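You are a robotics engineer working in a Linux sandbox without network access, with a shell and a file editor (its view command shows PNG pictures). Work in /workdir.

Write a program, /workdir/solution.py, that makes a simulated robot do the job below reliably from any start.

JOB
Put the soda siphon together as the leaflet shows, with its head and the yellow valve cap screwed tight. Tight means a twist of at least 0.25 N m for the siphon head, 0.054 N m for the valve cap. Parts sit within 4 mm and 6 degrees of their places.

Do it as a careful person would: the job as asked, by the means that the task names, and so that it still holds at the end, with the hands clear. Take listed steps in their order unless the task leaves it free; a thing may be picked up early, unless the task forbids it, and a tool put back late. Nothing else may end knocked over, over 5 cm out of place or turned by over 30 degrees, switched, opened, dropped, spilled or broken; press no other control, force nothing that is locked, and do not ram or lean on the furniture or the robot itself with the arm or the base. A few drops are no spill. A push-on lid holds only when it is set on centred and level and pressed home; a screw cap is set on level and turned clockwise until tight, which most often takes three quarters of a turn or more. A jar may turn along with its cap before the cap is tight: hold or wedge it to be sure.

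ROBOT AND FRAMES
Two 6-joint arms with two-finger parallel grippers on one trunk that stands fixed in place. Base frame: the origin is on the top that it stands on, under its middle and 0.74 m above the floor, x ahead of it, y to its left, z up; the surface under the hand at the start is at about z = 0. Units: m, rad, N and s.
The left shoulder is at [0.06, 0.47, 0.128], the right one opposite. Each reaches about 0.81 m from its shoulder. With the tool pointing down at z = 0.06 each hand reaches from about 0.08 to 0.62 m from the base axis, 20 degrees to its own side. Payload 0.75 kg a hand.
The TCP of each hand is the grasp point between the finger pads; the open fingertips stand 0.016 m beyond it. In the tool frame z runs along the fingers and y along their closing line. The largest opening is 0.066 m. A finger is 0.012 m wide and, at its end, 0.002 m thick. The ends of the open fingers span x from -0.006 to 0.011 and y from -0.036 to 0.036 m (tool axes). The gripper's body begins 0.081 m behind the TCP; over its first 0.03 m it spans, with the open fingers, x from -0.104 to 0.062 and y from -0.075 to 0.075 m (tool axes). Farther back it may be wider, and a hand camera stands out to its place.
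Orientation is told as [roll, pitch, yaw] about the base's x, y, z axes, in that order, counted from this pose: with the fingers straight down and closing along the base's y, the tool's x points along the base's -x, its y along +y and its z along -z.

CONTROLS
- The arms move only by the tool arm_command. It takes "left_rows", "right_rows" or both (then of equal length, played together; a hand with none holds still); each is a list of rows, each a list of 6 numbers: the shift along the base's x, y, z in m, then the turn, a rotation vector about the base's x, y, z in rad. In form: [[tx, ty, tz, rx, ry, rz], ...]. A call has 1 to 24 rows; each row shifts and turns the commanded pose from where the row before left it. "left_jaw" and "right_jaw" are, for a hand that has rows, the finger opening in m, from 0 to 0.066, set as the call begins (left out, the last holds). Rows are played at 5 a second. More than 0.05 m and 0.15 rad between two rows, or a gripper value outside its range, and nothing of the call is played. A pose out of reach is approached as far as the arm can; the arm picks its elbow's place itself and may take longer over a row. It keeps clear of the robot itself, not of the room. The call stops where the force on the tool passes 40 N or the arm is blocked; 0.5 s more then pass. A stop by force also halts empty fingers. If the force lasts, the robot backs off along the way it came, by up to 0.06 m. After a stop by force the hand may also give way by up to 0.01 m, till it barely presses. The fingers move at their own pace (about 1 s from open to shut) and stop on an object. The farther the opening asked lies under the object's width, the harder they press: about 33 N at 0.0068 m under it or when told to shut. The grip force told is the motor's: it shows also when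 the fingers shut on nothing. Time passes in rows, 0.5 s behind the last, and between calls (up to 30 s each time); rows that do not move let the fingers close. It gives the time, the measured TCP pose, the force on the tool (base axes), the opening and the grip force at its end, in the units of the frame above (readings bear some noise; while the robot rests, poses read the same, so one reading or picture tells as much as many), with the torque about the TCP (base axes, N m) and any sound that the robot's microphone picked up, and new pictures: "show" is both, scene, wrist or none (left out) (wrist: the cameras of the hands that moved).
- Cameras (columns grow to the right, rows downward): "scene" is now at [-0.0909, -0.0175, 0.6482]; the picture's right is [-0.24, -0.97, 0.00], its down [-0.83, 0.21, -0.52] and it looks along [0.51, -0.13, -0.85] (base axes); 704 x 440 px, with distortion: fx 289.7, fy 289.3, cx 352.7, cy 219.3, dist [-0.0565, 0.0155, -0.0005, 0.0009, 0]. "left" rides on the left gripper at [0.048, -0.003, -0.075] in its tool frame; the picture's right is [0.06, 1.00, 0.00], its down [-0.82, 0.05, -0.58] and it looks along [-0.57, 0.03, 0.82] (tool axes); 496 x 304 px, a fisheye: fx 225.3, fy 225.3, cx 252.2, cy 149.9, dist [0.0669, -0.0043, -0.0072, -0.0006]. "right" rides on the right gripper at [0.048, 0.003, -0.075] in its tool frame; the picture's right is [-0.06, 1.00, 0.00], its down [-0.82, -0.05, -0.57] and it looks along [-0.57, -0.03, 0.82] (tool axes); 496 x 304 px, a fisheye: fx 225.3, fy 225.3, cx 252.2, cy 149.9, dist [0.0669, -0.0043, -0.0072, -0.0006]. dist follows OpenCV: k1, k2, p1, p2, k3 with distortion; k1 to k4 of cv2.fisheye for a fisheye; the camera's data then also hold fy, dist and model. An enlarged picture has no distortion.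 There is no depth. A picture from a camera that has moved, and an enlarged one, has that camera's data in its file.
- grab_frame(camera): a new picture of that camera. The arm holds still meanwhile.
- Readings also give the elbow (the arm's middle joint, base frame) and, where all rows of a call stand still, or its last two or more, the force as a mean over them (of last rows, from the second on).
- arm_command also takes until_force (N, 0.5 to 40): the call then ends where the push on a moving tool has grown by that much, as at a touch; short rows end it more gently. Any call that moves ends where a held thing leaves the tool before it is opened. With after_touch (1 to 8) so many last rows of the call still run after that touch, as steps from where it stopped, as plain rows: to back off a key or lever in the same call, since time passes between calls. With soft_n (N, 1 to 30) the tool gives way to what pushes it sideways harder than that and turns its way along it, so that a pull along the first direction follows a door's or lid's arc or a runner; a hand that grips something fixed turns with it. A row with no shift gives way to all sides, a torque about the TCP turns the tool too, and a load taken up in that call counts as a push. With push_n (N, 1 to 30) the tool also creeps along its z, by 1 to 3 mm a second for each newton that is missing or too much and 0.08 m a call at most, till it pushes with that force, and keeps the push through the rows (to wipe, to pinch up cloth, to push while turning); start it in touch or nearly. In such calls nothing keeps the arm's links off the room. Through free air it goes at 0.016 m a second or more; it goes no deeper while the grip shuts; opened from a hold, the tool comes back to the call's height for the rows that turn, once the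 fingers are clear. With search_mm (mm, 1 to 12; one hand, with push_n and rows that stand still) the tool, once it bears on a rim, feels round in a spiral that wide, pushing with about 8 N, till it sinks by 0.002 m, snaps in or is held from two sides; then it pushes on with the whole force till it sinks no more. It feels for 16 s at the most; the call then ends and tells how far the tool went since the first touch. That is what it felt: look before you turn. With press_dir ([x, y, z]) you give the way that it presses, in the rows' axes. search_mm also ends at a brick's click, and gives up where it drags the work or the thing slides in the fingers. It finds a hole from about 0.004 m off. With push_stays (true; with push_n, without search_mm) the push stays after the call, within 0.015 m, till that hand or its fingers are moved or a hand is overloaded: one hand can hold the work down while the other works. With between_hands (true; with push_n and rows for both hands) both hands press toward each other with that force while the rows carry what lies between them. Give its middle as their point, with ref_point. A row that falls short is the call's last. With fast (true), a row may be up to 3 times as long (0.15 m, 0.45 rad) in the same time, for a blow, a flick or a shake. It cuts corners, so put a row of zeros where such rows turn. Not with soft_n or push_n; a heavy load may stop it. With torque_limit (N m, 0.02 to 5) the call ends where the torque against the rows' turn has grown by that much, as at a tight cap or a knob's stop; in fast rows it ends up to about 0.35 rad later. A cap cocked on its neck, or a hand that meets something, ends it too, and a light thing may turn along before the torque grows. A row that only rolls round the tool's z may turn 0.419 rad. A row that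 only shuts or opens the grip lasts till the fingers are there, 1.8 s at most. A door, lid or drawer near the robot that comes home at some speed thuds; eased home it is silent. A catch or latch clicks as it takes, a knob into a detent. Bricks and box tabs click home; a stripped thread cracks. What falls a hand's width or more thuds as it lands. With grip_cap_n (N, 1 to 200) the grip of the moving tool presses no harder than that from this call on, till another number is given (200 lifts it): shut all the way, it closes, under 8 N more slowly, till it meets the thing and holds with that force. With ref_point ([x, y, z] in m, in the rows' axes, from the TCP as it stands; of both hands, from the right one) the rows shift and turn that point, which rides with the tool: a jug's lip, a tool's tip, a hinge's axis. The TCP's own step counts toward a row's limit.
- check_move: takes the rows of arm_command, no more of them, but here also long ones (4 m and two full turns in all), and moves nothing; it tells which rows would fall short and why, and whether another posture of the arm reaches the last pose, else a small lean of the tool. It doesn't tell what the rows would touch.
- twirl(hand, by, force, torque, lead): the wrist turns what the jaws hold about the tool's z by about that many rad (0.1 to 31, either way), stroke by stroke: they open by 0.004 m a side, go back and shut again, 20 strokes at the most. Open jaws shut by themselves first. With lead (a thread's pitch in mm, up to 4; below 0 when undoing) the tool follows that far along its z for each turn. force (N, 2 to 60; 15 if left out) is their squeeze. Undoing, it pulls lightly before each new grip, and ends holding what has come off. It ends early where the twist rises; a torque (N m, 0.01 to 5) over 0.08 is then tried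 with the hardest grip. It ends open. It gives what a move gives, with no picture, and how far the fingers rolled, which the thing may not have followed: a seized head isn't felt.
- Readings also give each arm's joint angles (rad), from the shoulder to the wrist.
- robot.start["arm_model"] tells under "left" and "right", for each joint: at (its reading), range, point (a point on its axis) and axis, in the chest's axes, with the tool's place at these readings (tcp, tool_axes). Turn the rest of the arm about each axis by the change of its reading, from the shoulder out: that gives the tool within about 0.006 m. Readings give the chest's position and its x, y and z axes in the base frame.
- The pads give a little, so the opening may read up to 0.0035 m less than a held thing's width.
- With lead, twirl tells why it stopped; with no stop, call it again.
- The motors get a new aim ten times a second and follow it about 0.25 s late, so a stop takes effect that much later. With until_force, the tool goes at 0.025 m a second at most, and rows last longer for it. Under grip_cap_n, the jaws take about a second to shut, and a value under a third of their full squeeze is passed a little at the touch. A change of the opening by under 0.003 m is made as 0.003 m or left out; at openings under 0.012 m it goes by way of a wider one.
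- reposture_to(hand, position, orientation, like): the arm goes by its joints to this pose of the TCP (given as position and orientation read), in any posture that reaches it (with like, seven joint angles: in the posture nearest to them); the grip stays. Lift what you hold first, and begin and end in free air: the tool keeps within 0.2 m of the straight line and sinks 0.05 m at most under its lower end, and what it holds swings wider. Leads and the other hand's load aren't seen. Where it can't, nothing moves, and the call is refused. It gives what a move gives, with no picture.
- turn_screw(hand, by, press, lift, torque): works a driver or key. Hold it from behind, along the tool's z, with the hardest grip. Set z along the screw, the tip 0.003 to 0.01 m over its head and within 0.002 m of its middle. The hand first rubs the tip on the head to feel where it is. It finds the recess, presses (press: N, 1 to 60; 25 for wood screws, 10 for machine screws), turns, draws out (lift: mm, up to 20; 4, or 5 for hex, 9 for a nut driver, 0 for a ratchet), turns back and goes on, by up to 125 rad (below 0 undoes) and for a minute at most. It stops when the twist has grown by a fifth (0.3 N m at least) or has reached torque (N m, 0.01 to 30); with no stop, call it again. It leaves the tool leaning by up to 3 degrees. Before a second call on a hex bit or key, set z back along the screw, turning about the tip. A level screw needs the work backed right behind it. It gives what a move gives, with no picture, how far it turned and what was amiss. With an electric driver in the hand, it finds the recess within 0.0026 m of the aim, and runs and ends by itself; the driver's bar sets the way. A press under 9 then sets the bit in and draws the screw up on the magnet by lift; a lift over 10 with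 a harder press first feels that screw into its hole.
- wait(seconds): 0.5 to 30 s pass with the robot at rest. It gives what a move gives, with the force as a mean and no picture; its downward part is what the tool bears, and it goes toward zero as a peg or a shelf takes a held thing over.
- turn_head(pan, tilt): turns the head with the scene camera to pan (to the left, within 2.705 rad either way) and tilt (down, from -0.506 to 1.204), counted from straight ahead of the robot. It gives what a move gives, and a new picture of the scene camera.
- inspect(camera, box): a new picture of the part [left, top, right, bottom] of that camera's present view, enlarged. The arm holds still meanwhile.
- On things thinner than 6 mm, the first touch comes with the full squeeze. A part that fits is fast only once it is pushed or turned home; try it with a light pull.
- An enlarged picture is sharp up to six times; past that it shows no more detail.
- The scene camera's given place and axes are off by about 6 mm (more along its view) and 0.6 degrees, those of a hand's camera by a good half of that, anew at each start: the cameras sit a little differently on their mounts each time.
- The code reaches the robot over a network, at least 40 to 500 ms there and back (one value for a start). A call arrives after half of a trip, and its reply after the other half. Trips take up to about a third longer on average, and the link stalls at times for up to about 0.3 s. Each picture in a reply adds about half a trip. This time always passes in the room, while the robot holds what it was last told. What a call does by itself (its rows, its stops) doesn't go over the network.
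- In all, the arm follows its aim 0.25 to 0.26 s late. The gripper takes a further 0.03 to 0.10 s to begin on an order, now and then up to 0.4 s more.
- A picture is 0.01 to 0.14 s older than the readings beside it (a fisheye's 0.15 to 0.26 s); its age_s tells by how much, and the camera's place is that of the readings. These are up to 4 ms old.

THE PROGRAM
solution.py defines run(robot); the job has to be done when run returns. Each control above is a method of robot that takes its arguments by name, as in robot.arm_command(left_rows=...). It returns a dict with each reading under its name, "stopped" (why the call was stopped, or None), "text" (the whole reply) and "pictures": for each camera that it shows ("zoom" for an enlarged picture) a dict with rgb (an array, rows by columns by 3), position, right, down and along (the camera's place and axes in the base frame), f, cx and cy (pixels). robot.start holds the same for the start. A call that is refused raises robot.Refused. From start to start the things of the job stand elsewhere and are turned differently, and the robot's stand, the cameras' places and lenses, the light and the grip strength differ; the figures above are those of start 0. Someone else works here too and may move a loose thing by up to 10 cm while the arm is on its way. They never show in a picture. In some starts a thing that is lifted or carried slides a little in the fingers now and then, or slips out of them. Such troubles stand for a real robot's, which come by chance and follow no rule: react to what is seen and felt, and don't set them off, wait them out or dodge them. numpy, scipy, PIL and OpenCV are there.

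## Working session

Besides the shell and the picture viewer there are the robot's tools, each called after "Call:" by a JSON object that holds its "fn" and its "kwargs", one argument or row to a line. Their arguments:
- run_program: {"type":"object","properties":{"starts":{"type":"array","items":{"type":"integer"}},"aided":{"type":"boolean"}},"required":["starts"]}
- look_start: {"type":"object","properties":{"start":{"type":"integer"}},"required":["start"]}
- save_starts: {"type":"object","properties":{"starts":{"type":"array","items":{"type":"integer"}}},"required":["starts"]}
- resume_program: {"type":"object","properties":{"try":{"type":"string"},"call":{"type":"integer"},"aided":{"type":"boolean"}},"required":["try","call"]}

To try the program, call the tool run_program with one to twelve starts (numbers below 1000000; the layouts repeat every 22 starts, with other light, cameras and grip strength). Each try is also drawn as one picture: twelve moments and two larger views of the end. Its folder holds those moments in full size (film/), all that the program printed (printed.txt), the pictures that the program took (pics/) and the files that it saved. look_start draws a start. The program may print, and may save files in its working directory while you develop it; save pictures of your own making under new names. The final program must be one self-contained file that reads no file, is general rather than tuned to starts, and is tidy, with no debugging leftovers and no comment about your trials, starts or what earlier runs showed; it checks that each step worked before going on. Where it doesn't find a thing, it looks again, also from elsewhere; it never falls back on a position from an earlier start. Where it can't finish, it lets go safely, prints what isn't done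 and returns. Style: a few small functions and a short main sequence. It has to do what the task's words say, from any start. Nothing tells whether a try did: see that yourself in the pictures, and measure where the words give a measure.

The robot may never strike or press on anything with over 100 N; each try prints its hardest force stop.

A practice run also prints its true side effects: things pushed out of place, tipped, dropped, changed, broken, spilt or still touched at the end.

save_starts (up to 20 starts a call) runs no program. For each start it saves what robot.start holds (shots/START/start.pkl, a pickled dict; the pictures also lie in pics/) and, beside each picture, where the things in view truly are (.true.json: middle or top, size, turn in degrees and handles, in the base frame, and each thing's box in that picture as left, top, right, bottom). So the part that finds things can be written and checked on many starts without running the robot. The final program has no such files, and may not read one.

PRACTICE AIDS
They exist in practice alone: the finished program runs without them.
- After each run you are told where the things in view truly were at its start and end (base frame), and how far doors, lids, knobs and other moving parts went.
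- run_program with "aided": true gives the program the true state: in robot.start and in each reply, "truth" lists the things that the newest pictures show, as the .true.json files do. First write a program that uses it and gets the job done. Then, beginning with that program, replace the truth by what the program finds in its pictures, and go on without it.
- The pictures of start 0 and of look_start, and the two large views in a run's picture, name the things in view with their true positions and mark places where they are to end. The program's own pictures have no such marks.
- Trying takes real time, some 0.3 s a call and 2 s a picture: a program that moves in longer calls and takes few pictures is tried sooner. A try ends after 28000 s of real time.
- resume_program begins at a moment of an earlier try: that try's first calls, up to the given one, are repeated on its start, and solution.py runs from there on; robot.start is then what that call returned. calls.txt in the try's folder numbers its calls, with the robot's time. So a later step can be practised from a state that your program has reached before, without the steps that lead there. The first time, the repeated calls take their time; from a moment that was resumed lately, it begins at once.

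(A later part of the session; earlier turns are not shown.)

```bash
cd /workdir; cat src/c_arm.py
```

```text
# ---------------------------------------------------------------- arms

AXES = np.array([Z, Y, Y, Z, Y, Z])
LINKS = np.array([0*Z, 0.06*X + 0.3*Z, 0.3*Z, 0*Z, 0.2*Z, 0*Z])
LIMITS = np.array([[-3.054, -1.815, 0.035, -3.054, -1.833, -3.054], [3.054, 1.222, 3.107, 3.054, 2.199, 3.054]])
FINE = np.array([0.3*MM, 0.3*MM, 1*MM, 0.015, 0.015, 0.015])
OPEN, EMPTY = 0.066, 0.004

# The gripper in its tool frame (mm): a finger's y counts from its pad; balls are centre and radius.
FINGER_EDGES = np.array([[(17, 20, -25), (9, 1.55, 16)], [(6, 0, 16), (-1, 0, 16)], [(-1, 0, 16), (-23.3, 6.17, -45)]])
FINGER = np.array([(9, 0, 16), (9, 2, 16), (-1, 0, 16), (-1, 2, 16), (17, 0, -25), (17, 20, -25), (-8, 20, -25),
                   (22, 6, -80), (22, 40, -80), (-30, 6, -80), (-30, 40, -80), (-23.3, 6, -45)])
FINGER_HULLS = Hull(FINGER), Hull(FINGER*[1, -1, 1])
FINGER_BALLS = np.array([(3, 2, 9, 7), (2, 10, -20, 15), (0, 20, -52, 22)])
HAND_HULLS = [Hull([*product(*spans)]) for spans in (((-22, 22), (-75, 75), (-72, -108)), ((-28, 28), (-28, 28), (-81, -230)),
                                                     ((-104, -40), (-23, 23), (-81, -125)), ((35, 62), (-9, 9), (-70, -100)))]
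FOREARM_BALLS = np.array([(0, 0, z, 40) for z in (-60, -130, -200)])
HAND_BALLS = np.array([*((0, y, -90, 25) for y in (-58, -20, 20, 58)), (46, 0, -84, 22), (-82, 0, -102, 31), (-45, 0, -102, 28),
                       (0, 0, -125, 38), (0, 0, -170, 42), (0, 0, -210, 45)])


def placed(pose, balls):
    return np.array([(*pose(np.multiply(centre, MM)), radius*MM) for *centre, radius in balls])


def eased(count):
    """Fractions of a way, for that many rows at full pace, that start and end gently."""
    count = int(1.5*count) + 1
    return (1 - np.cos(np.pi*np.arange(1, count + 1)/count))/2


def lead(q, way):
    """How far ahead of the joints the aim has to be for them to move that way."""
    stretch = max(0., q[1] + 0.4)
    return (way*np.array([2.5, 9 + 14*stretch, 7, 4, 4, 2]) - [0, 6 + 30*stretch, 0, 0, 0, 0])*1e-3


class Arm:
    """One arm. Its soft joints are steered one by one against their friction, and what its camera shows corrects
    its readings. Poses and `joints` are the best guess at the true ones; `q` and `aim` are as read and as told."""

    def __init__(self, robot, side):
        self.robot, self.side = robot, side
        self.shoulder = np.array([0.06, 0.47 if side == 'left' else -0.47, 0.128])
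        self.offset, self.q, self.travelled = np.zeros(6), np.zeros(6), 0.
        self.camera, self.mount, self.load = Camera(robot, side, robot.start['pictures'][side], self), Pose(), None
        camera = self.camera.pose
        self.read(robot.start)
        self.aim, self.mount = self.solve(Pose(DOWN, self.pose.p)), self.pose.inv() @ camera

    @property
    def joints(self):
        return self.q + self.offset

    def frames(self, q):
        """The frames at the far ends of the six links; the last one is the tool's."""
        frames = [Pose(p=self.shoulder)]
        for angle, axis, link in zip(q, AXES, LINKS):
            R = frames[-1].R @ rotation(angle*axis)
            frames.append(Pose(R, frames[-1].p + R @ link))
        return frames[1:]

    def jacobian(self, q, point):
        frames = self.frames(q)
        axes = np.array([frame.R @ axis for frame, axis in zip(frames, AXES)])
        return np.c_[np.cross(axes, point - [self.shoulder, *(frame.p for frame in frames[:5])]), axes].T

    def solve(self, pose):
        """The joint angles for a tool pose; for one out of reach, those of the stretched arm."""
        x, y, z = pose.p - norm(LINKS[4])*pose.z - self.shoulder
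        upper, fore, kink = norm(LINKS[1]), norm(LINKS[2]), np.arctan2(LINKS[1, 0], LINKS[1, 2])
        bend = np.arccos(np.clip((x*x + y*y + z*z - upper**2 - fore**2)/(2*upper*fore), -1, 1))
        lean = np.arctan2(np.hypot(x, y), z) - np.arctan2(fore*np.sin(bend), upper + fore*np.cos(bend))
        W = (rotation(np.arctan2(y, x)*Z) @ rotation((lean + bend)*Y)).T @ pose.R
        return np.array([np.arctan2(y, x), lean - kink, bend + kink, np.arctan2(W[1, 2], W[0, 2]),
                         np.arccos(np.clip(W[2, 2], -1, 1)), np.arctan2(W[2, 1], -W[2, 0])])

    def read(self, reply):
        side = self.side
        tool = Pose(Rotation.from_euler('xyz', reply[side + '_orientation']).as_matrix() @ DOWN, reply[side + '_position'])
        q = np.delete(reply[side + '_joint angles'], 2)*([-1, 1, 1, -1, 1, -1] if side == 'left' else 1)
        weights = np.r_[1, 1, 1, .15, .15, .15]
        J = weights[:, None]*self.jacobian(q, tool.p)
        q = q + np.linalg.solve(J.T @ J + 4e-4*np.eye(6), J.T @ (weights*(tool - self.frames(q)[-1])))
        self.q, self.travelled = q, self.travelled + norm(q - self.q)
        self.reply, self.width = reply, reply[side + '_grip_width']
        self.place()

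    def place(self):
        self.pose = self.frames(self.joints)[-1]
        self.camera.pose = self.pose @ self.mount
        if self.load:
            self.load.follow()

    def bare(self, width):
        """A twin with empty fingers at that opening."""
        twin = copy(self)
        twin.load, twin.width = None, width
        return twin

    def blockers(self):
        fingers = [Body(hull, self.pose @ Pose(p=side*self.width/2*Y)) for hull, side in zip(FINGER_HULLS, (1, -1))]
        return fingers + [Body(hull, self.pose) for hull in HAND_HULLS]

    def balls(self, postures):
        """For each row of joint angles, the balls that cover forearm, hand and load."""
        finger = FINGER_BALLS + [0, self.width/2/MM, 0, 0]
        balls = np.vstack([HAND_BALLS, finger, finger*[1, -1, 1, 1]])*MM
        balls = np.vstack([balls, placed(self.load.local, self.load.balls)]) if self.load else balls
        balls, riders = np.tile(np.vstack([FOREARM_BALLS*MM, balls]), (len(postures), 1, 1)), len(FOREARM_BALLS)
        for joint in range(5, -1, -1):
            turns = Rotation.from_rotvec(np.outer(postures[:, joint], -AXES[joint])).as_matrix()
            moved = balls[:, riders*(joint > 2):, :3]
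            moved[:] = (moved + LINKS[joint]) @ turns
        return balls + np.r_[self.shoulder, 0]

    def send(self, aims, **options):
        """Plays joint aims as rows; gives whether all of them were played."""
        rows, pose = [], self.frames(self.aim)[-1]
        for aim in np.clip(aims, *(LIMITS + [[0.02], [-0.02]])):
            step = self.frames(aim)[-1] - pose
            count = 1 + int(max(norm(step[:3])/0.04, norm(step[3:])/0.13, *np.abs(aim - self.aim)/0.13))
            for self.aim in np.linspace(self.aim, aim, count + 1)[1:]:
                before, pose = pose, self.frames(self.aim)[-1]
                rows.append((pose - before).tolist())
        for first in range(0, len(rows), 24):
            least = self.width - 0.004 if self.load and not options else -1
            self.read(self.robot.arm_command(**{self.side + '_rows': rows[first:first + 24]}, **options))
            if self.reply['stopped'] or self.width < least:
                self.aim = self.q + lead(self.q, 0)
                return False
        return True

    def drive(self, aims):
        if not self.send(aims):
            raise Setback(f'the {self.side} arm was stopped ({self.reply["stopped"] or "its load slipped"})')

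    def follow(self, path):
        """Moves along a path of joint angles, with the aim so far ahead of each joint as its friction needs."""
        path = np.vstack([self.q, path - self.offset])
        ways = np.clip(np.diff(path, axis=0)*len(path)/0.004, -1, 1)
        aims = [q + lead(q, way) for q, way in zip(path, [ways[0], *ways])]
        self.drive([*aims, aims[-1], path[-1] + lead(path[-1], 0)])
        self.aim = self.q + lead(self.q, 0)

    def line(self, start, goal, pace):
        """Joint angles along the straight way from joint angles to a tool pose, at pace (m a row)."""
        pose, path = self.frames(start)[-1], [start]
        step = goal - pose
        for share in eased(max(norm(step[:3]), norm(step[3:])/5)/pace):
            path.append(self.solve(pose.moved(share*step[:3], share*step[3:])))
        return np.unwrap(path, axis=0)[1:]

    def move(self, goal, pace=0.008):
        self.follow(self.line(self.joints, goal, pace))

    def nudge(self, change, point, way):
        """One small step of a point; gives the joints' new ways. Shoulder and elbow only turn back where it pays."""
        J, options = self.jacobian(self.joints, point)/FINE[:, None], []
        for used in product([1], [1, 0], [1, 0], [1], [1], [1]):
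            step = np.linalg.solve((J*used).T @ (J*used) + 400*np.eye(6), (J*used).T @ (change/FINE))
            options.append((norm(J @ step - change/FINE)**2 + 0.8*np.sum((used*(step*way <= 0))[1:3]), step))
        step = min(options, key=lambda option: option[0])[1]
        new_way = np.clip(way + step/[4e-3, 1e-6, 1e-6, 4e-3, 4e-3, 4e-3], -1, 1)
        self.drive([self.aim + step + lead(self.q + step, new_way) - lead(self.q, way)])
        return new_way

    def glide(self, goal, point=np.zeros(3), step=3*MM, give=9*MM):
        """Takes a point of the tool frame straight to its place in small, corrected steps.

        Ends early, and eases off, where something holds it back by `give`; gives the distance that is left."""
        along, way, slack = unit(goal(point) - self.pose(point)), np.zeros(6), self.aim - self.q - lead(self.q, 0)
        for count in range(int(1.5*norm(goal(point) - self.pose(point))/step) + 9, -1, -1):
            error = np.r_[goal(point) - self.pose(point), (goal - self.pose)[3:]]
            strain = self.aim - self.q - lead(self.q, way) - slack
            there = norm(error/FINE) < 2.2
            if there or not count or norm(self.jacobian(self.joints, self.pose(point))[:3] @ strain) > give:
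                break
            far = max(error[:3] @ along - step/2, 0)
            way = self.nudge(0.6*error + np.r_[along*(min(far, step) - 0.6*far), 0, 0, 0], self.pose(point), way)
        if way.any():
            self.drive([self.q + lead(self.q, 0) + slack + strain*(1 if there else 0.3)])
        return norm(goal(point) - self.pose(point))

    def roll(self, angle, pace, advance=0., **options):
        """Turns the wrist at pace (rad a row) while the tool goes ahead; gives whether it got all the way."""
        end = self.solve(self.frames(self.aim)[-1] @ Pose(p=advance*Z))
        end[5] = self.aim[5] + angle
        return self.send(np.linspace(self.aim, end, int(abs(angle)/pace) + 2)[1:], **options)

    def jaws(self, opening, **options):
        self.send([self.aim]*(2 + int(abs(opening - self.width)/0.012)), **{self.side + '_jaw': opening}, **options)

    def calibrate(self):
        """Finds how the camera sits on the hand from where it sees the fingers."""
        matches, camera, tool = [], self.camera.pose, self.pose
        for opening in (0.03, OPEN):
            self.jaws(opening)
            edges = FINGER_EDGES + self.width/2/MM*Y
            fingers = Body(Shape(bars=[[(*edge, 0)] for edge in (*edges, *edges*[1, -1, 1])]), tool)
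            self.camera.pose = camera
            match = search(self.camera.zoom(tool([0*Z]), 0.048), fingers, 0.012, 0.012)
            if match.score > SURE:
                matches.append(match._replace(body=fingers))
        for _ in range(2):
            adjust(matches, self.camera, camera, spread(0.004, 0.007))
        self.mount = tool.inv() @ self.camera.pose
        self.place()
```

```bash
cd /workdir; cat src/e_job.py
```

```text
# ---------------------------------------------------------------- taking and placing

TILTS = -0.7, -0.45, -0.2, 0., 0.25, 0.5, 0.75, 0.95  # the tilts of the tool that the table allows
SIDEWAYS = 1.2, 1.4, 1.6, -1.2, -1.4, -1.6, -1.8  # tilts of the tool against the axis of a part that lies
DETOUR = 18  # the cost of putting a part down and taking it anew

# A way to take a part: the tool's pose in the part's frame, the height at which it holds the part,
# and whether the part can go on to its seat like that.
Grip = namedtuple('Grip', 'cost arm pose hold proper')


def grip_pose(part, hold, axes):
    """The tool's pose in the part's frame."""
    return Pose(axes, hold*Z - axes @ part.pad)


def backed(pose, distance):
    return pose.moved(distance*(0.2*Z - pose.z))


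def seat_of(part, below):
    """Where a part's origin belongs, on the axis of a thing below it."""
    return below.pose((part.seat - below.level)*Z)


def rise(part):
    return part.pose.p[2] - part.seat


def overreach(cell, places):
    """By how much a bottle at these places would be too far for the right hand to work on its top."""
    return norm((places - cell.right.shoulder)[..., :2]) - 0.435


def can_turn(cell, arm, part, grip):
    """Whether an arm can screw a part on with that grip."""
    return part.pitch > 0 and arm is cell.right and grip.z[2] < -0.985 and overreach(cell, cell.bottle.pose.p) < 0.003


def placing(cell, arm, part, below, grip):
    """The best way round to hold a part over its seat: its cost, and the part's pose on the seat."""
    seats, obstacles = [Pose(rotation(spin*Z), seat_of(part, below)) for spin in SPINS], cell.obstacles(arm, [part], False)
    costs = sum(cell.awkward(arm.bare(part.width), [seat.moved(lift*Z) @ grip for seat in seats], obstacles)
                for lift in (last_lift(part, grip(part.pad)[2]) + 0.005, part.entry + 0.015))
    if can_turn(cell, arm, part, grip):
        costs += [2*abs(arm.solve(seat @ grip)[5] + STROKE) for seat in seats]
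    return costs.min(), seats[costs.argmin()]


def last_lift(part, hold):
    """The height over its seat at which a part is let go: more, where the fingers are under the face that it sits on."""
    return part.lifts[-1] if hold > -0.005 else 0.016 - hold


def proper_grips(cell, arm, part, below):
    """Grips with which a part can go on to its seat; with nothing named below it, grips to work it where it is."""
    upright = part.up[2] > 0.9
    hold, tilts = (part.hold, part.tilts) if upright else (part.flank, SIDEWAYS)
    for rank, tilt in enumerate(tilts[:1 if part.pitch and not below else None]):
        grips, cost = [grip_pose(part, hold, tool_axes(spin, tilt)) for spin in SPINS], 0.3*rank
        if below and not can_turn(cell, arm, part, grips[0]):
            cost += placing(cell, arm, part, below, grips[0])[0] + (20 if part.pitch else 6*(arm is cell.right))
        for spin, grip in zip(SPINS, grips):
            at_lever = 32*np.sin(spin)**4 + 2*np.sin(spin)**2 if upright and not part.shape.round else 0
            if upright or part.pose.R[2] @ grip.z < -0.55:
                yield Grip(cost + at_lever, arm, grip, hold, True)


def makeshift_grips(arm, part):
    """Grips from above that serve to move a part to a free place, and to turn it to one of its resting tilts."""
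    uprights = np.array([tool_axes(0, tilt)[2] for tilt in TILTS])
    for (rank, hold), spin, tilt, lean in product(enumerate(part.holds), SPINS, TILTS, (0, -0.3, 0.3)):
        axes = part.pose.R.T @ tool_axes(spin, tilt) @ rotation(lean*X)
        missing, skew = part.unrest(uprights @ axes[2]).min(), abs(axes[2, 1])
        span = np.max(np.minimum(np.abs(part.shape.corners - [0, hold]), 0.035) @ [np.sqrt(abs(1 - skew**2)), skew])
        cost = DETOUR + rank + 20*missing + 10*skew**2 + 1000*max(span - part.opening/2 + 0.002, 0)
        yield Grip(cost, arm, grip_pose(part, hold, axes), hold, False)


def rated(cell, part, grips):
    """One arm's grips, each lifted clear of what the part rests on, and with the cost of getting there added."""
    arm, floor, poses, costs = grips[0].arm, part.pose.p[2] - part.depth(part.pose.R[2]), [], []
    for grip in grips:
        pose = part.pose @ grip.pose
        lift = max(floor + 0.0015 + abs(pose.R[2, 1])*part.opening/2 - pose(FINGER[:4]*MM)[:, 2].min(), 0)
        snagged = sum(squeeze(norm(pose.p - snag.p)/0.04 + norm((pose.R - snag.R).ravel()), 1, 1) for snag in cell.snags)
        poses.append(pose.moved(lift*Z))
        costs.append(grip.cost + 30*pose.R[2, 1]**2 + 800*lift + 30*snagged)
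    obstacles = cell.obstacles(arm, [part], with_other=part is cell.bottle)
    costs += sum(cell.awkward(arm.bare(part.opening), [backed(pose, back) for pose in poses], obstacles) for back in (0, .03, .06))
    return [grip._replace(cost=cost, pose=part.pose.inv() @ pose) for grip, cost, pose in zip(grips, costs, poses)]


def choose_grip(cell, arms, part, below=None):
    """The best proper grip for any of these arms, unless a loose part is so hard to take that a makeshift one pays."""
    proper = [grips for arm in arms if (grips := [*proper_grips(cell, arm, part, below)])]
    least = min((grip.cost for grips in proper for grip in grips), default=0)
    options = [grip._replace(cost=grip.cost - least) for grips in proper for grip in rated(cell, part, grips)]
    if part.holds and part.is_loose() and all(grip.cost > DETOUR for grip in options):
        options += [grip for arm in arms for grip in rated(cell, part, [*makeshift_grips(arm, part)])]
    return min(options, key=lambda grip: grip.cost)


def look(cell, cameras, thing, points, radius):
    """Looks for a thing where it is expected and, failing that, all around there."""
    if not any(cell.observe(cameras, [thing], points, radius, afresh) for afresh in (False, True)):
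        raise Setback(f'the {thing.name} is not where it was seen')


def look_at(cell, arm, part):
    points = part.pose(np.outer([part.held, min(part.shape.height - 0.015, part.held + 0.045)], Z))
    look(cell, [arm.camera], part, points, min(part.shape.radius + 0.014, 0.033))


def grasp(cell, part, grip):
    """Closes in on a part under the hand's camera and takes hold of it. A grip that fails is remembered as a snag."""
    arm, part.held = grip.arm, grip.hold
    cell.snags.append(part.pose @ grip.pose)
    arm.jaws(part.opening)
    cell.travel(arm, backed(part.pose @ grip.pose, 0.065 if part.pose.p[2] < 0.25 else 0.028))
    for back, step in ((0.025, 7*MM), (0., 3*MM), (0., 3*MM)):
        look_at(cell, arm, part)
        if arm.glide(backed(part.pose @ grip.pose, back), step=step, give=6*MM + step) > 0.01:
            raise Setback(f'the hand does not get to the {part.name}')
    clamp(arm, part, 0.84*part.width if grip.hold == part.hold else EMPTY)
    cell.snags.pop()


def clamp(arm, part, least):
    arm.jaws(0., grip_cap_n=part.force)
    if arm.width < least:
        raise Setback(f'the fingers missed the {part.name}')


def let_go(arm, part, distance):
    arm.jaws(min(OPEN, arm.width + 0.019))
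    arm.load, part.squash = None, np.eye(3)
    arm.move(backed(arm.pose, distance))


def fetch(cell, part, below):
    """Lifts a part from where it is; gives the arm that has it."""
    if part.parent in cell.arms:
        return part.parent
    grip = choose_grip(cell, cell.arms, part, below)
    if part.is_loose() and (part.pitch or grip.cost > 10) and make_room(cell, part):
        grip = choose_grip(cell, cell.arms, part, below)
    if grip.cost > 150:
        cell.dead_ends += 1
        raise Setback(f'no hand can get at the {part.name}')
    arm, depth = grip.arm, part.entry - rise(part) if part.parent else part.sunk + part.depth(Z)
    cell.park(cell.other(arm))
    grasp(cell, part, grip)
    part.put(part.pose, arm)
    if part.name == 'sealing ring':
        part.squash = np.eye(3) - min(1 - (arm.width + 0.0004)/0.035, 0.2)*np.outer(part.local.R[1], part.local.R[1])
    arm.load, part.sunk, part.handled = part, -1., True
    if arm.glide(arm.pose.moved((max(depth, 0) + 0.015)*Z), step=5*MM, give=0.015) > 0.007:
        raise Setback(f'the {part.name} does not come up')
    seen = attempt(look_at, cell, arm, part)
    if not grip.proper:
        put_down(cell, arm)
    if not (seen and grip.proper):
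        raise Setback(f'the {part.name} has to be taken anew')
    return arm


def put_down(cell, arm):
    """Lowers the part in the hand onto a free place till it touches, as near to a resting tilt as the hand allows."""
    part, grip, obstacles = arm.load, arm.load.local.inv(), cell.obstacles(arm)
    rests = [Pose(R, part.depth(R[2])*Z) for R in (tool_axes(0, tilt) @ part.local.R for tilt in np.arange(-1.2, 1.2, 0.03))]
    rest = min(rests, key=lambda pose: part.unrest(pose.z[2]) - 100*min(*placed(pose @ grip, HAND_BALLS) @ [0, 0, 1, -1], 0))
    places = np.repeat([*product(np.arange(0.1, 0.4, 0.04), np.arange(-0.32, 0.33, 0.04), [0])], 18, axis=0)
    poses = [Pose(rotation(spin*Z), place) @ rest @ grip for place, spin in zip(places, np.resize(SPINS[::2], len(places)))]
    costs = sum(cell.awkward(arm, [pose.moved(lift*Z) for pose in poses], obstacles) for lift in (0.015, 0.06))
    costs += 30*squeeze(gaps(np.c_[places, 0*costs], cell.clutter([part])), 0.13, 2) + 3*norm(places - part.pose.p)
    cell.travel(arm, poses[costs.argmin()].moved(0.06*Z))
    arm.glide(poses[costs.argmin()].moved(-0.006*Z), step=4*MM, give=6*MM)
    part.put(None)
    let_go(arm, part, 0.05)


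def watch(cell, arm, hand, tilt):
    """Sets an arm's camera to look at the bottle's neck from the side, clear of the other hand at that pose."""
    other = cell.other(arm)
    obstacles = np.vstack([cell.obstacles(arm), other.balls(other.solve(hand)[None])[0]])
    poses = [Pose(tool_axes(spin, tilt), cell.bottle.pose.p + 0.28*Z) for spin in SPINS]
    poses = [pose.moved(-0.12*unit(pose.z*[1, 1, 0])) for pose in poses]
    arm.jaws(OPEN)
    cell.travel(arm, poses[np.argmin(cell.awkward(arm, poses, obstacles) + [0.3*abs(pose.z @ hand.z - 0.5) for pose in poses])])
    look(cell, [arm.camera], cell.bottle, cell.bottle.pose([0.2*Z]), 0.05)


def line_up(cell, arm, part, below, lift):
    """Looks from all sides; gives the tool's pose, and the point to steer, for the part at lift over its seat."""
    mouth = seat_of(part, below) + (part.entry - part.depth(Z))*Z
    for afresh in False, True:
        seen = cell.observe(cell.cameras, [cell.bottle, part], [mouth - 0.015*Z, mouth + 0.025*Z], 0.035, afresh)
        if part in seen and cell.tracker.doubt(part, below, mouth) < 0.003 or rise(part) < part.entry:
            goal = part.upright(seat_of(part, below if part.entry - lift < 0.03 else cell.bottle) + lift*Z)
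            return goal @ part.local.inv(), part.local(-min(part.entry, lift)*Z)
    raise Setback(f'the cameras do not show the {part.name} over the {below.name}')


def set_on(cell, arm, part, below):
    """Carries the held part to the bottle and lowers it into its place, watched by the other hand's camera."""
    grip = part.local.inv()
    seat = placing(cell, arm, part, below, grip)[1]
    cell.travel(arm, seat.moved((part.entry + (0.016 if part.pitch else 0.03))*Z) @ grip)
    watch(cell, cell.other(arm), seat @ grip, -1.9 if part.pitch else 0.7)
    look_at(cell, arm, part)
    arm.move(line_up(cell, arm, part, below, part.entry + 0.012)[0])
    arm.glide(*line_up(cell, arm, part, below, part.entry + 0.006))
    for lift in (*part.lifts[:-1], last_lift(part, part.held)):
        step = (3 if part.entry - lift < 0.02 or part.pitch else 6)*MM
        arm.glide(*line_up(cell, arm, part, below, lift), step=step, give=3*MM + step)
    line_up(cell, arm, part, below, lift)
    if rise(part) > lift + (0.007 if part.pitch else 0.0025):
        raise Setback(f'the {part.name} does not go down into its place')


def expect_seated(cell, part, below):
    part.up, part.squash = Z, np.eye(3)
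    part.put(part.upright(seat_of(part, below)), cell.bottle)


def shows_on_bottle(cell, part):
    looks = (cell.observe(cell.cameras, [cell.bottle], part.pose([0*Z]), 0.04, afresh) for afresh in (False, True))
    return any(part in seen and rise(part) > -0.0026 for seen in looks)


def is_seated(cell, part):
    error = part.pose - part.upright(seat_of(part, cell.bottle))
    return norm(error[:3]*[1, 1, 1.4]) < 0.0036 and norm(error[3:]) < 0.08


def stack(cell, part, below):
    arm = fetch(cell, part, below)
    set_on(cell, arm, part, below)
    expect_seated(cell, part, below)
    let_go(arm, part, 0.04)


# ---------------------------------------------------------------- screwing

STROKE = 2.8


def hold_bottle(cell):
    grasp(cell, cell.bottle, choose_grip(cell, [cell.left], cell.bottle))


def make_room(cell, part):
    """If need be, carries the bottle to a free place close by where a hand can get at a loose part or else where
    the right hand can work on the bottle's top; gives whether it did."""
    bottle, arm = cell.bottle, cell.left
    shifts = np.array(sorted(product(*[np.linspace(-0.15, 0.15, 61)]*2, [0]), key=norm))
    places, loose = bottle.pose.p + shifts, cell.clutter([thing for thing in cell.things if thing is bottle or thing.parent])
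    fault = overreach(cell, places) if part.parent else 0.133 - norm((places - part.pose.p)[:, :2])
    room = [gaps(np.c_[places - back*shifts + 0.03*Z, 0*fault + 0.046], loose) for back in (0, 0.5)]
    costs = 30*np.maximum(fault + 0.012, 0) + 6*norm(shifts) + (places[:, 0] < 0.125) + (room[0] < 0.02) + 3*(np.minimum(*room) < 0)
    shift = shifts[costs.argmin()]
    if fault[0] < 0 or not shift.any():
        return False
    cell.park(cell.right)
    hold_bottle(cell)
    start = arm.pose
    arm.glide(start.moved(0.01*Z), give=0.03)
    arm.glide(start.moved(0.01*Z + shift), step=5*MM, give=0.03)
    arm.glide(start.moved(shift - 0.001*Z))
    cell.shift_bottle(shift)
    let_go(arm, bottle, 0.06)
    return True


def wind_back(arm, part):
    """Lets go of a threaded part, turns the hand back as far as it can, over a lever if there is one, and grips anew."""
    start = Pose(rotation(arc(arm.pose.z, -Z)) @ arm.pose.R, part.pose.p + (part.hold + part.pad[2])*Z)
    angles = np.linspace(arm.q[5] + STROKE, -1, 70)
    angle = next(a for a in angles if part.shape.round or abs(part.pose.R[:, 0] @ start.R @ rotation(-a*Z) @ Y) < 0.5)
    goal = start @ Pose(rotation(-angle*Z))
    arm.jaws(min(OPEN, part.width + 0.018))
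    if not part.shape.round:
        arm.move(start.moved(0.052*Z), 0.012)
    arm.roll(-angle, 0.125)
    if not part.shape.round:
        arm.move(goal.moved(0.008*Z), 0.012)
    arm.glide(goal)
    clamp(arm, part, 0.84*part.width)


def twist(arm):
    return arm.reply[arm.side + '_wrist_torque'][2]


def pull_tight(arm, part):
    """Goes on turning in small steps; gives whether the twist came up to the part's torque."""
    twists = [0, 0, 0]
    while len(twists) < 27 and arm.aim[5] < STROKE + 0.15 and np.mean(twists[-3:]) < part.torque:
        arm.drive([arm.aim + np.r_[np.zeros(5), 0.007 + 0.04*part.torque]]*2)
        twists.append(twist(arm))
    return np.mean(twists[-3:]) >= part.torque


def stroke(arm, part):
    """Turns a threaded part as far as the wrist goes; gives whether it got tight."""
    while (angle := min(STROKE - arm.aim[5], 1.9)) > 0.01:
        free = arm.roll(angle, 0.08, part.pitch*angle/(2*np.pi), torque_limit=0.03 + 0.3*part.torque)
        if arm.width < 0.84*part.width:
            raise Setback(f'the fingers slipped off the {part.name}')
        if (not free or twist(arm) > 0.11 + 0.3*part.torque) and pull_tight(arm, part):
            return True
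    return False


def tighten(cell, arm, part, below):
    for count in range(10):
        if count or norm(arc(arm.pose.z, -Z)) > 0.06:
            wind_back(arm, part)
        angle, height, held = arm.q[5], rise(part), arm.pose.inv() @ part.pose
        tight = stroke(arm, part)
        height = 0 if tight else max(height - part.pitch*(arm.q[5] - angle)/(2*np.pi), 0)
        cell.shift_bottle((arm.pose(held.p) - seat_of(part, below))*[1, 1, 0])
        part.put(part.at(arm.pose @ held).upright(seat_of(part, below) + height*Z), cell.bottle)
        if tight:
            return
    raise Setback(f'the {part.name} does not get tight')


def start_thread(cell, part, below):
    """Sets a threaded part on its thread; gives whether the hand still holds it and can turn it."""
    arm = fetch(cell, part, below)
    ready = can_turn(cell, arm, part, part.local.inv())
    set_on(cell, arm, part, below)
    arm.load, part.up = None, Z
    part.put(part.pose, cell.bottle)
    if not ready:
        let_go(arm, part, 0.05)
    return ready


def screw(cell, part, below):
    arm = cell.right
    if part.parent is cell.bottle or not start_thread(cell, part, below):
        make_room(cell, part)
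        cell.park(cell.left)
        grasp(cell, part, choose_grip(cell, [arm], part))
    hold_bottle(cell)
    tighten(cell, arm, part, below)
    let_go(arm, part, 0.02 if part.shape.round else 0.055)
    let_go(cell.left, cell.bottle, 0.07)


# ---------------------------------------------------------------- finding things, and getting over setbacks

def attempt(action, *arguments):
    """Does something; gives whether it went through."""
    try:
        action(*arguments)
        return True
    except Setback as setback:
        print(f'Setback: {setback}.')
        return False


def get_ready(cell):
    for arm in cell.arms:
        arm.move(Pose(DOWN, arm.pose.p - 0.03*X + 0.03*np.sign(arm.shoulder[1])*Y), 0.02)
        cell.park(arm)
        arm.calibrate()


def back_off(cell):
    """Gets both hands clear of everything; a part that is still held stays in the hand."""
    reply = cell.robot.wait(seconds=2)
    for arm in cell.right, cell.left:
        arm.read(reply)
        if (part := arm.load) and arm.width < EMPTY:
            arm.load, over_bottle = None, norm((part.pose.p - cell.bottle.pose.p)[:2]) < 0.08
            expect_seated(cell, part, cell.bottle)
            if not over_bottle:
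                part.put(None)
        if arm.load:
            arm.glide(arm.pose.moved(np.clip(part.seat + part.entry + 0.012 - part.pose.p[2], 0, part.entry + 0.012)*Z), step=6*MM)
        elif gaps(np.r_[arm.pose.p, 0][None], cell.obstacles(arm))[0] < 0.012:
            arm.jaws(OPEN)
            arm.move(backed(arm.pose, 0.04))
    for arm in cell.arms:
        cell.park(arm)


def clear_hands(cell):
    back_off(cell)
    for arm in cell.arms:
        if arm.load:
            put_down(cell, arm)
            cell.park(arm)


def seek(cell, thing):
    for arm, spin in product(cell.arms, (0, 1.5, -1.5)):
        if not arm.load:
            cell.travel(arm, Pose(tool_axes(spin, 0), [0.15, 0.55*arm.shoulder[1], 0.3]))
            found = cell.locate(arm.camera, thing)
            cell.park(arm)
            if found:
                return
    cell.dead_ends += 1
    raise Setback(f'the {thing.name} is nowhere to be seen')


def find(cell, thing):
    """Looks for a thing on the table with the scene camera; gives whether it was found."""
    stayed = thing.pose and cell.observe([cell.scene], [thing], thing.pose([thing.mark[0]*Z]), 2*thing.mark[1], True)
    return stayed or cell.locate(cell.scene, thing)


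def find_on_bottle(cell, part, below):
    """Looks from two sides whether a part is on the bottle, however it is turned there; if not, it counts as lost."""
    for arm, tilt in (cell.left, -1.9), (cell.right, 0.7):
        expect_seated(cell, part, below)
        if not part.shape.round and (view := cell.scene.zoom(part.pose([0.04*Z]), 0.07)):
            trials = [scatter(view, part.at(part.pose.moved(0.003*Z, spin*Z)), 0.01, 0, 4, 2) for spin in SPINS]
            part.put(part.at(max(sum(trials, []), key=lambda trial: trial[0])[1]).upright(part.pose.p), cell.bottle)
        watch(cell, arm, cell.other(arm).pose, tilt)
        shown = shows_on_bottle(cell, part)
        cell.park(arm)
        if shown:
            return
    part.put(None)


def survey(cell, part, below):
    """Starts over: frees the hands, unless the part is still well held, and finds everything anew."""
    slid = part.parent in cell.arms and part.parent.width > EMPTY and not attempt(look_at, cell, part.parent, part)
    (clear_hands if slid else back_off)(cell)
    if not find(cell, cell.bottle):
        seek(cell, cell.bottle)
    if part.parent is cell.bottle:
        find_on_bottle(cell, part, below)
    for thing in sorted(cell.things[1:], key=lambda thing: -thing.level - thing.shape.height):
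        if not (thing.parent or find(cell, thing)) and thing is part:
            seek(cell, part)
    cell.place_block()


def fit_part(cell, part, below, afresh):
    if afresh or not (cell.bottle.pose and part.pose):
        survey(cell, part, below)
    if part.pitch:
        screw(cell, part, below)
    elif not (part.parent is cell.bottle and is_seated(cell, part)):
        stack(cell, part, below)
    if not (shows_on_bottle(cell, part) and is_seated(cell, part)):
        raise Setback(f'the {part.name} is not seen in its place')
    part.level, part.fitted, part.tracked = part.seat, True, False


def run(robot):
    cell = Cell(robot)
    bottle, sleeve, ring, tube, head, cap = cell.things
    any(attempt(get_ready, cell) for _ in range(2))
    for part, below in (sleeve, bottle), (ring, sleeve), (tube, ring), (head, bottle), (cap, head):
        if not any(attempt(fit_part, cell, part, below, number > 0) for number in range(10) if cell.dead_ends < 2):
            print('Not fitted:', ', '.join(thing.name for thing in cell.things[1:] if not thing.fitted))
            break
    any(attempt(clear_hands, cell) for _ in range(2))
```

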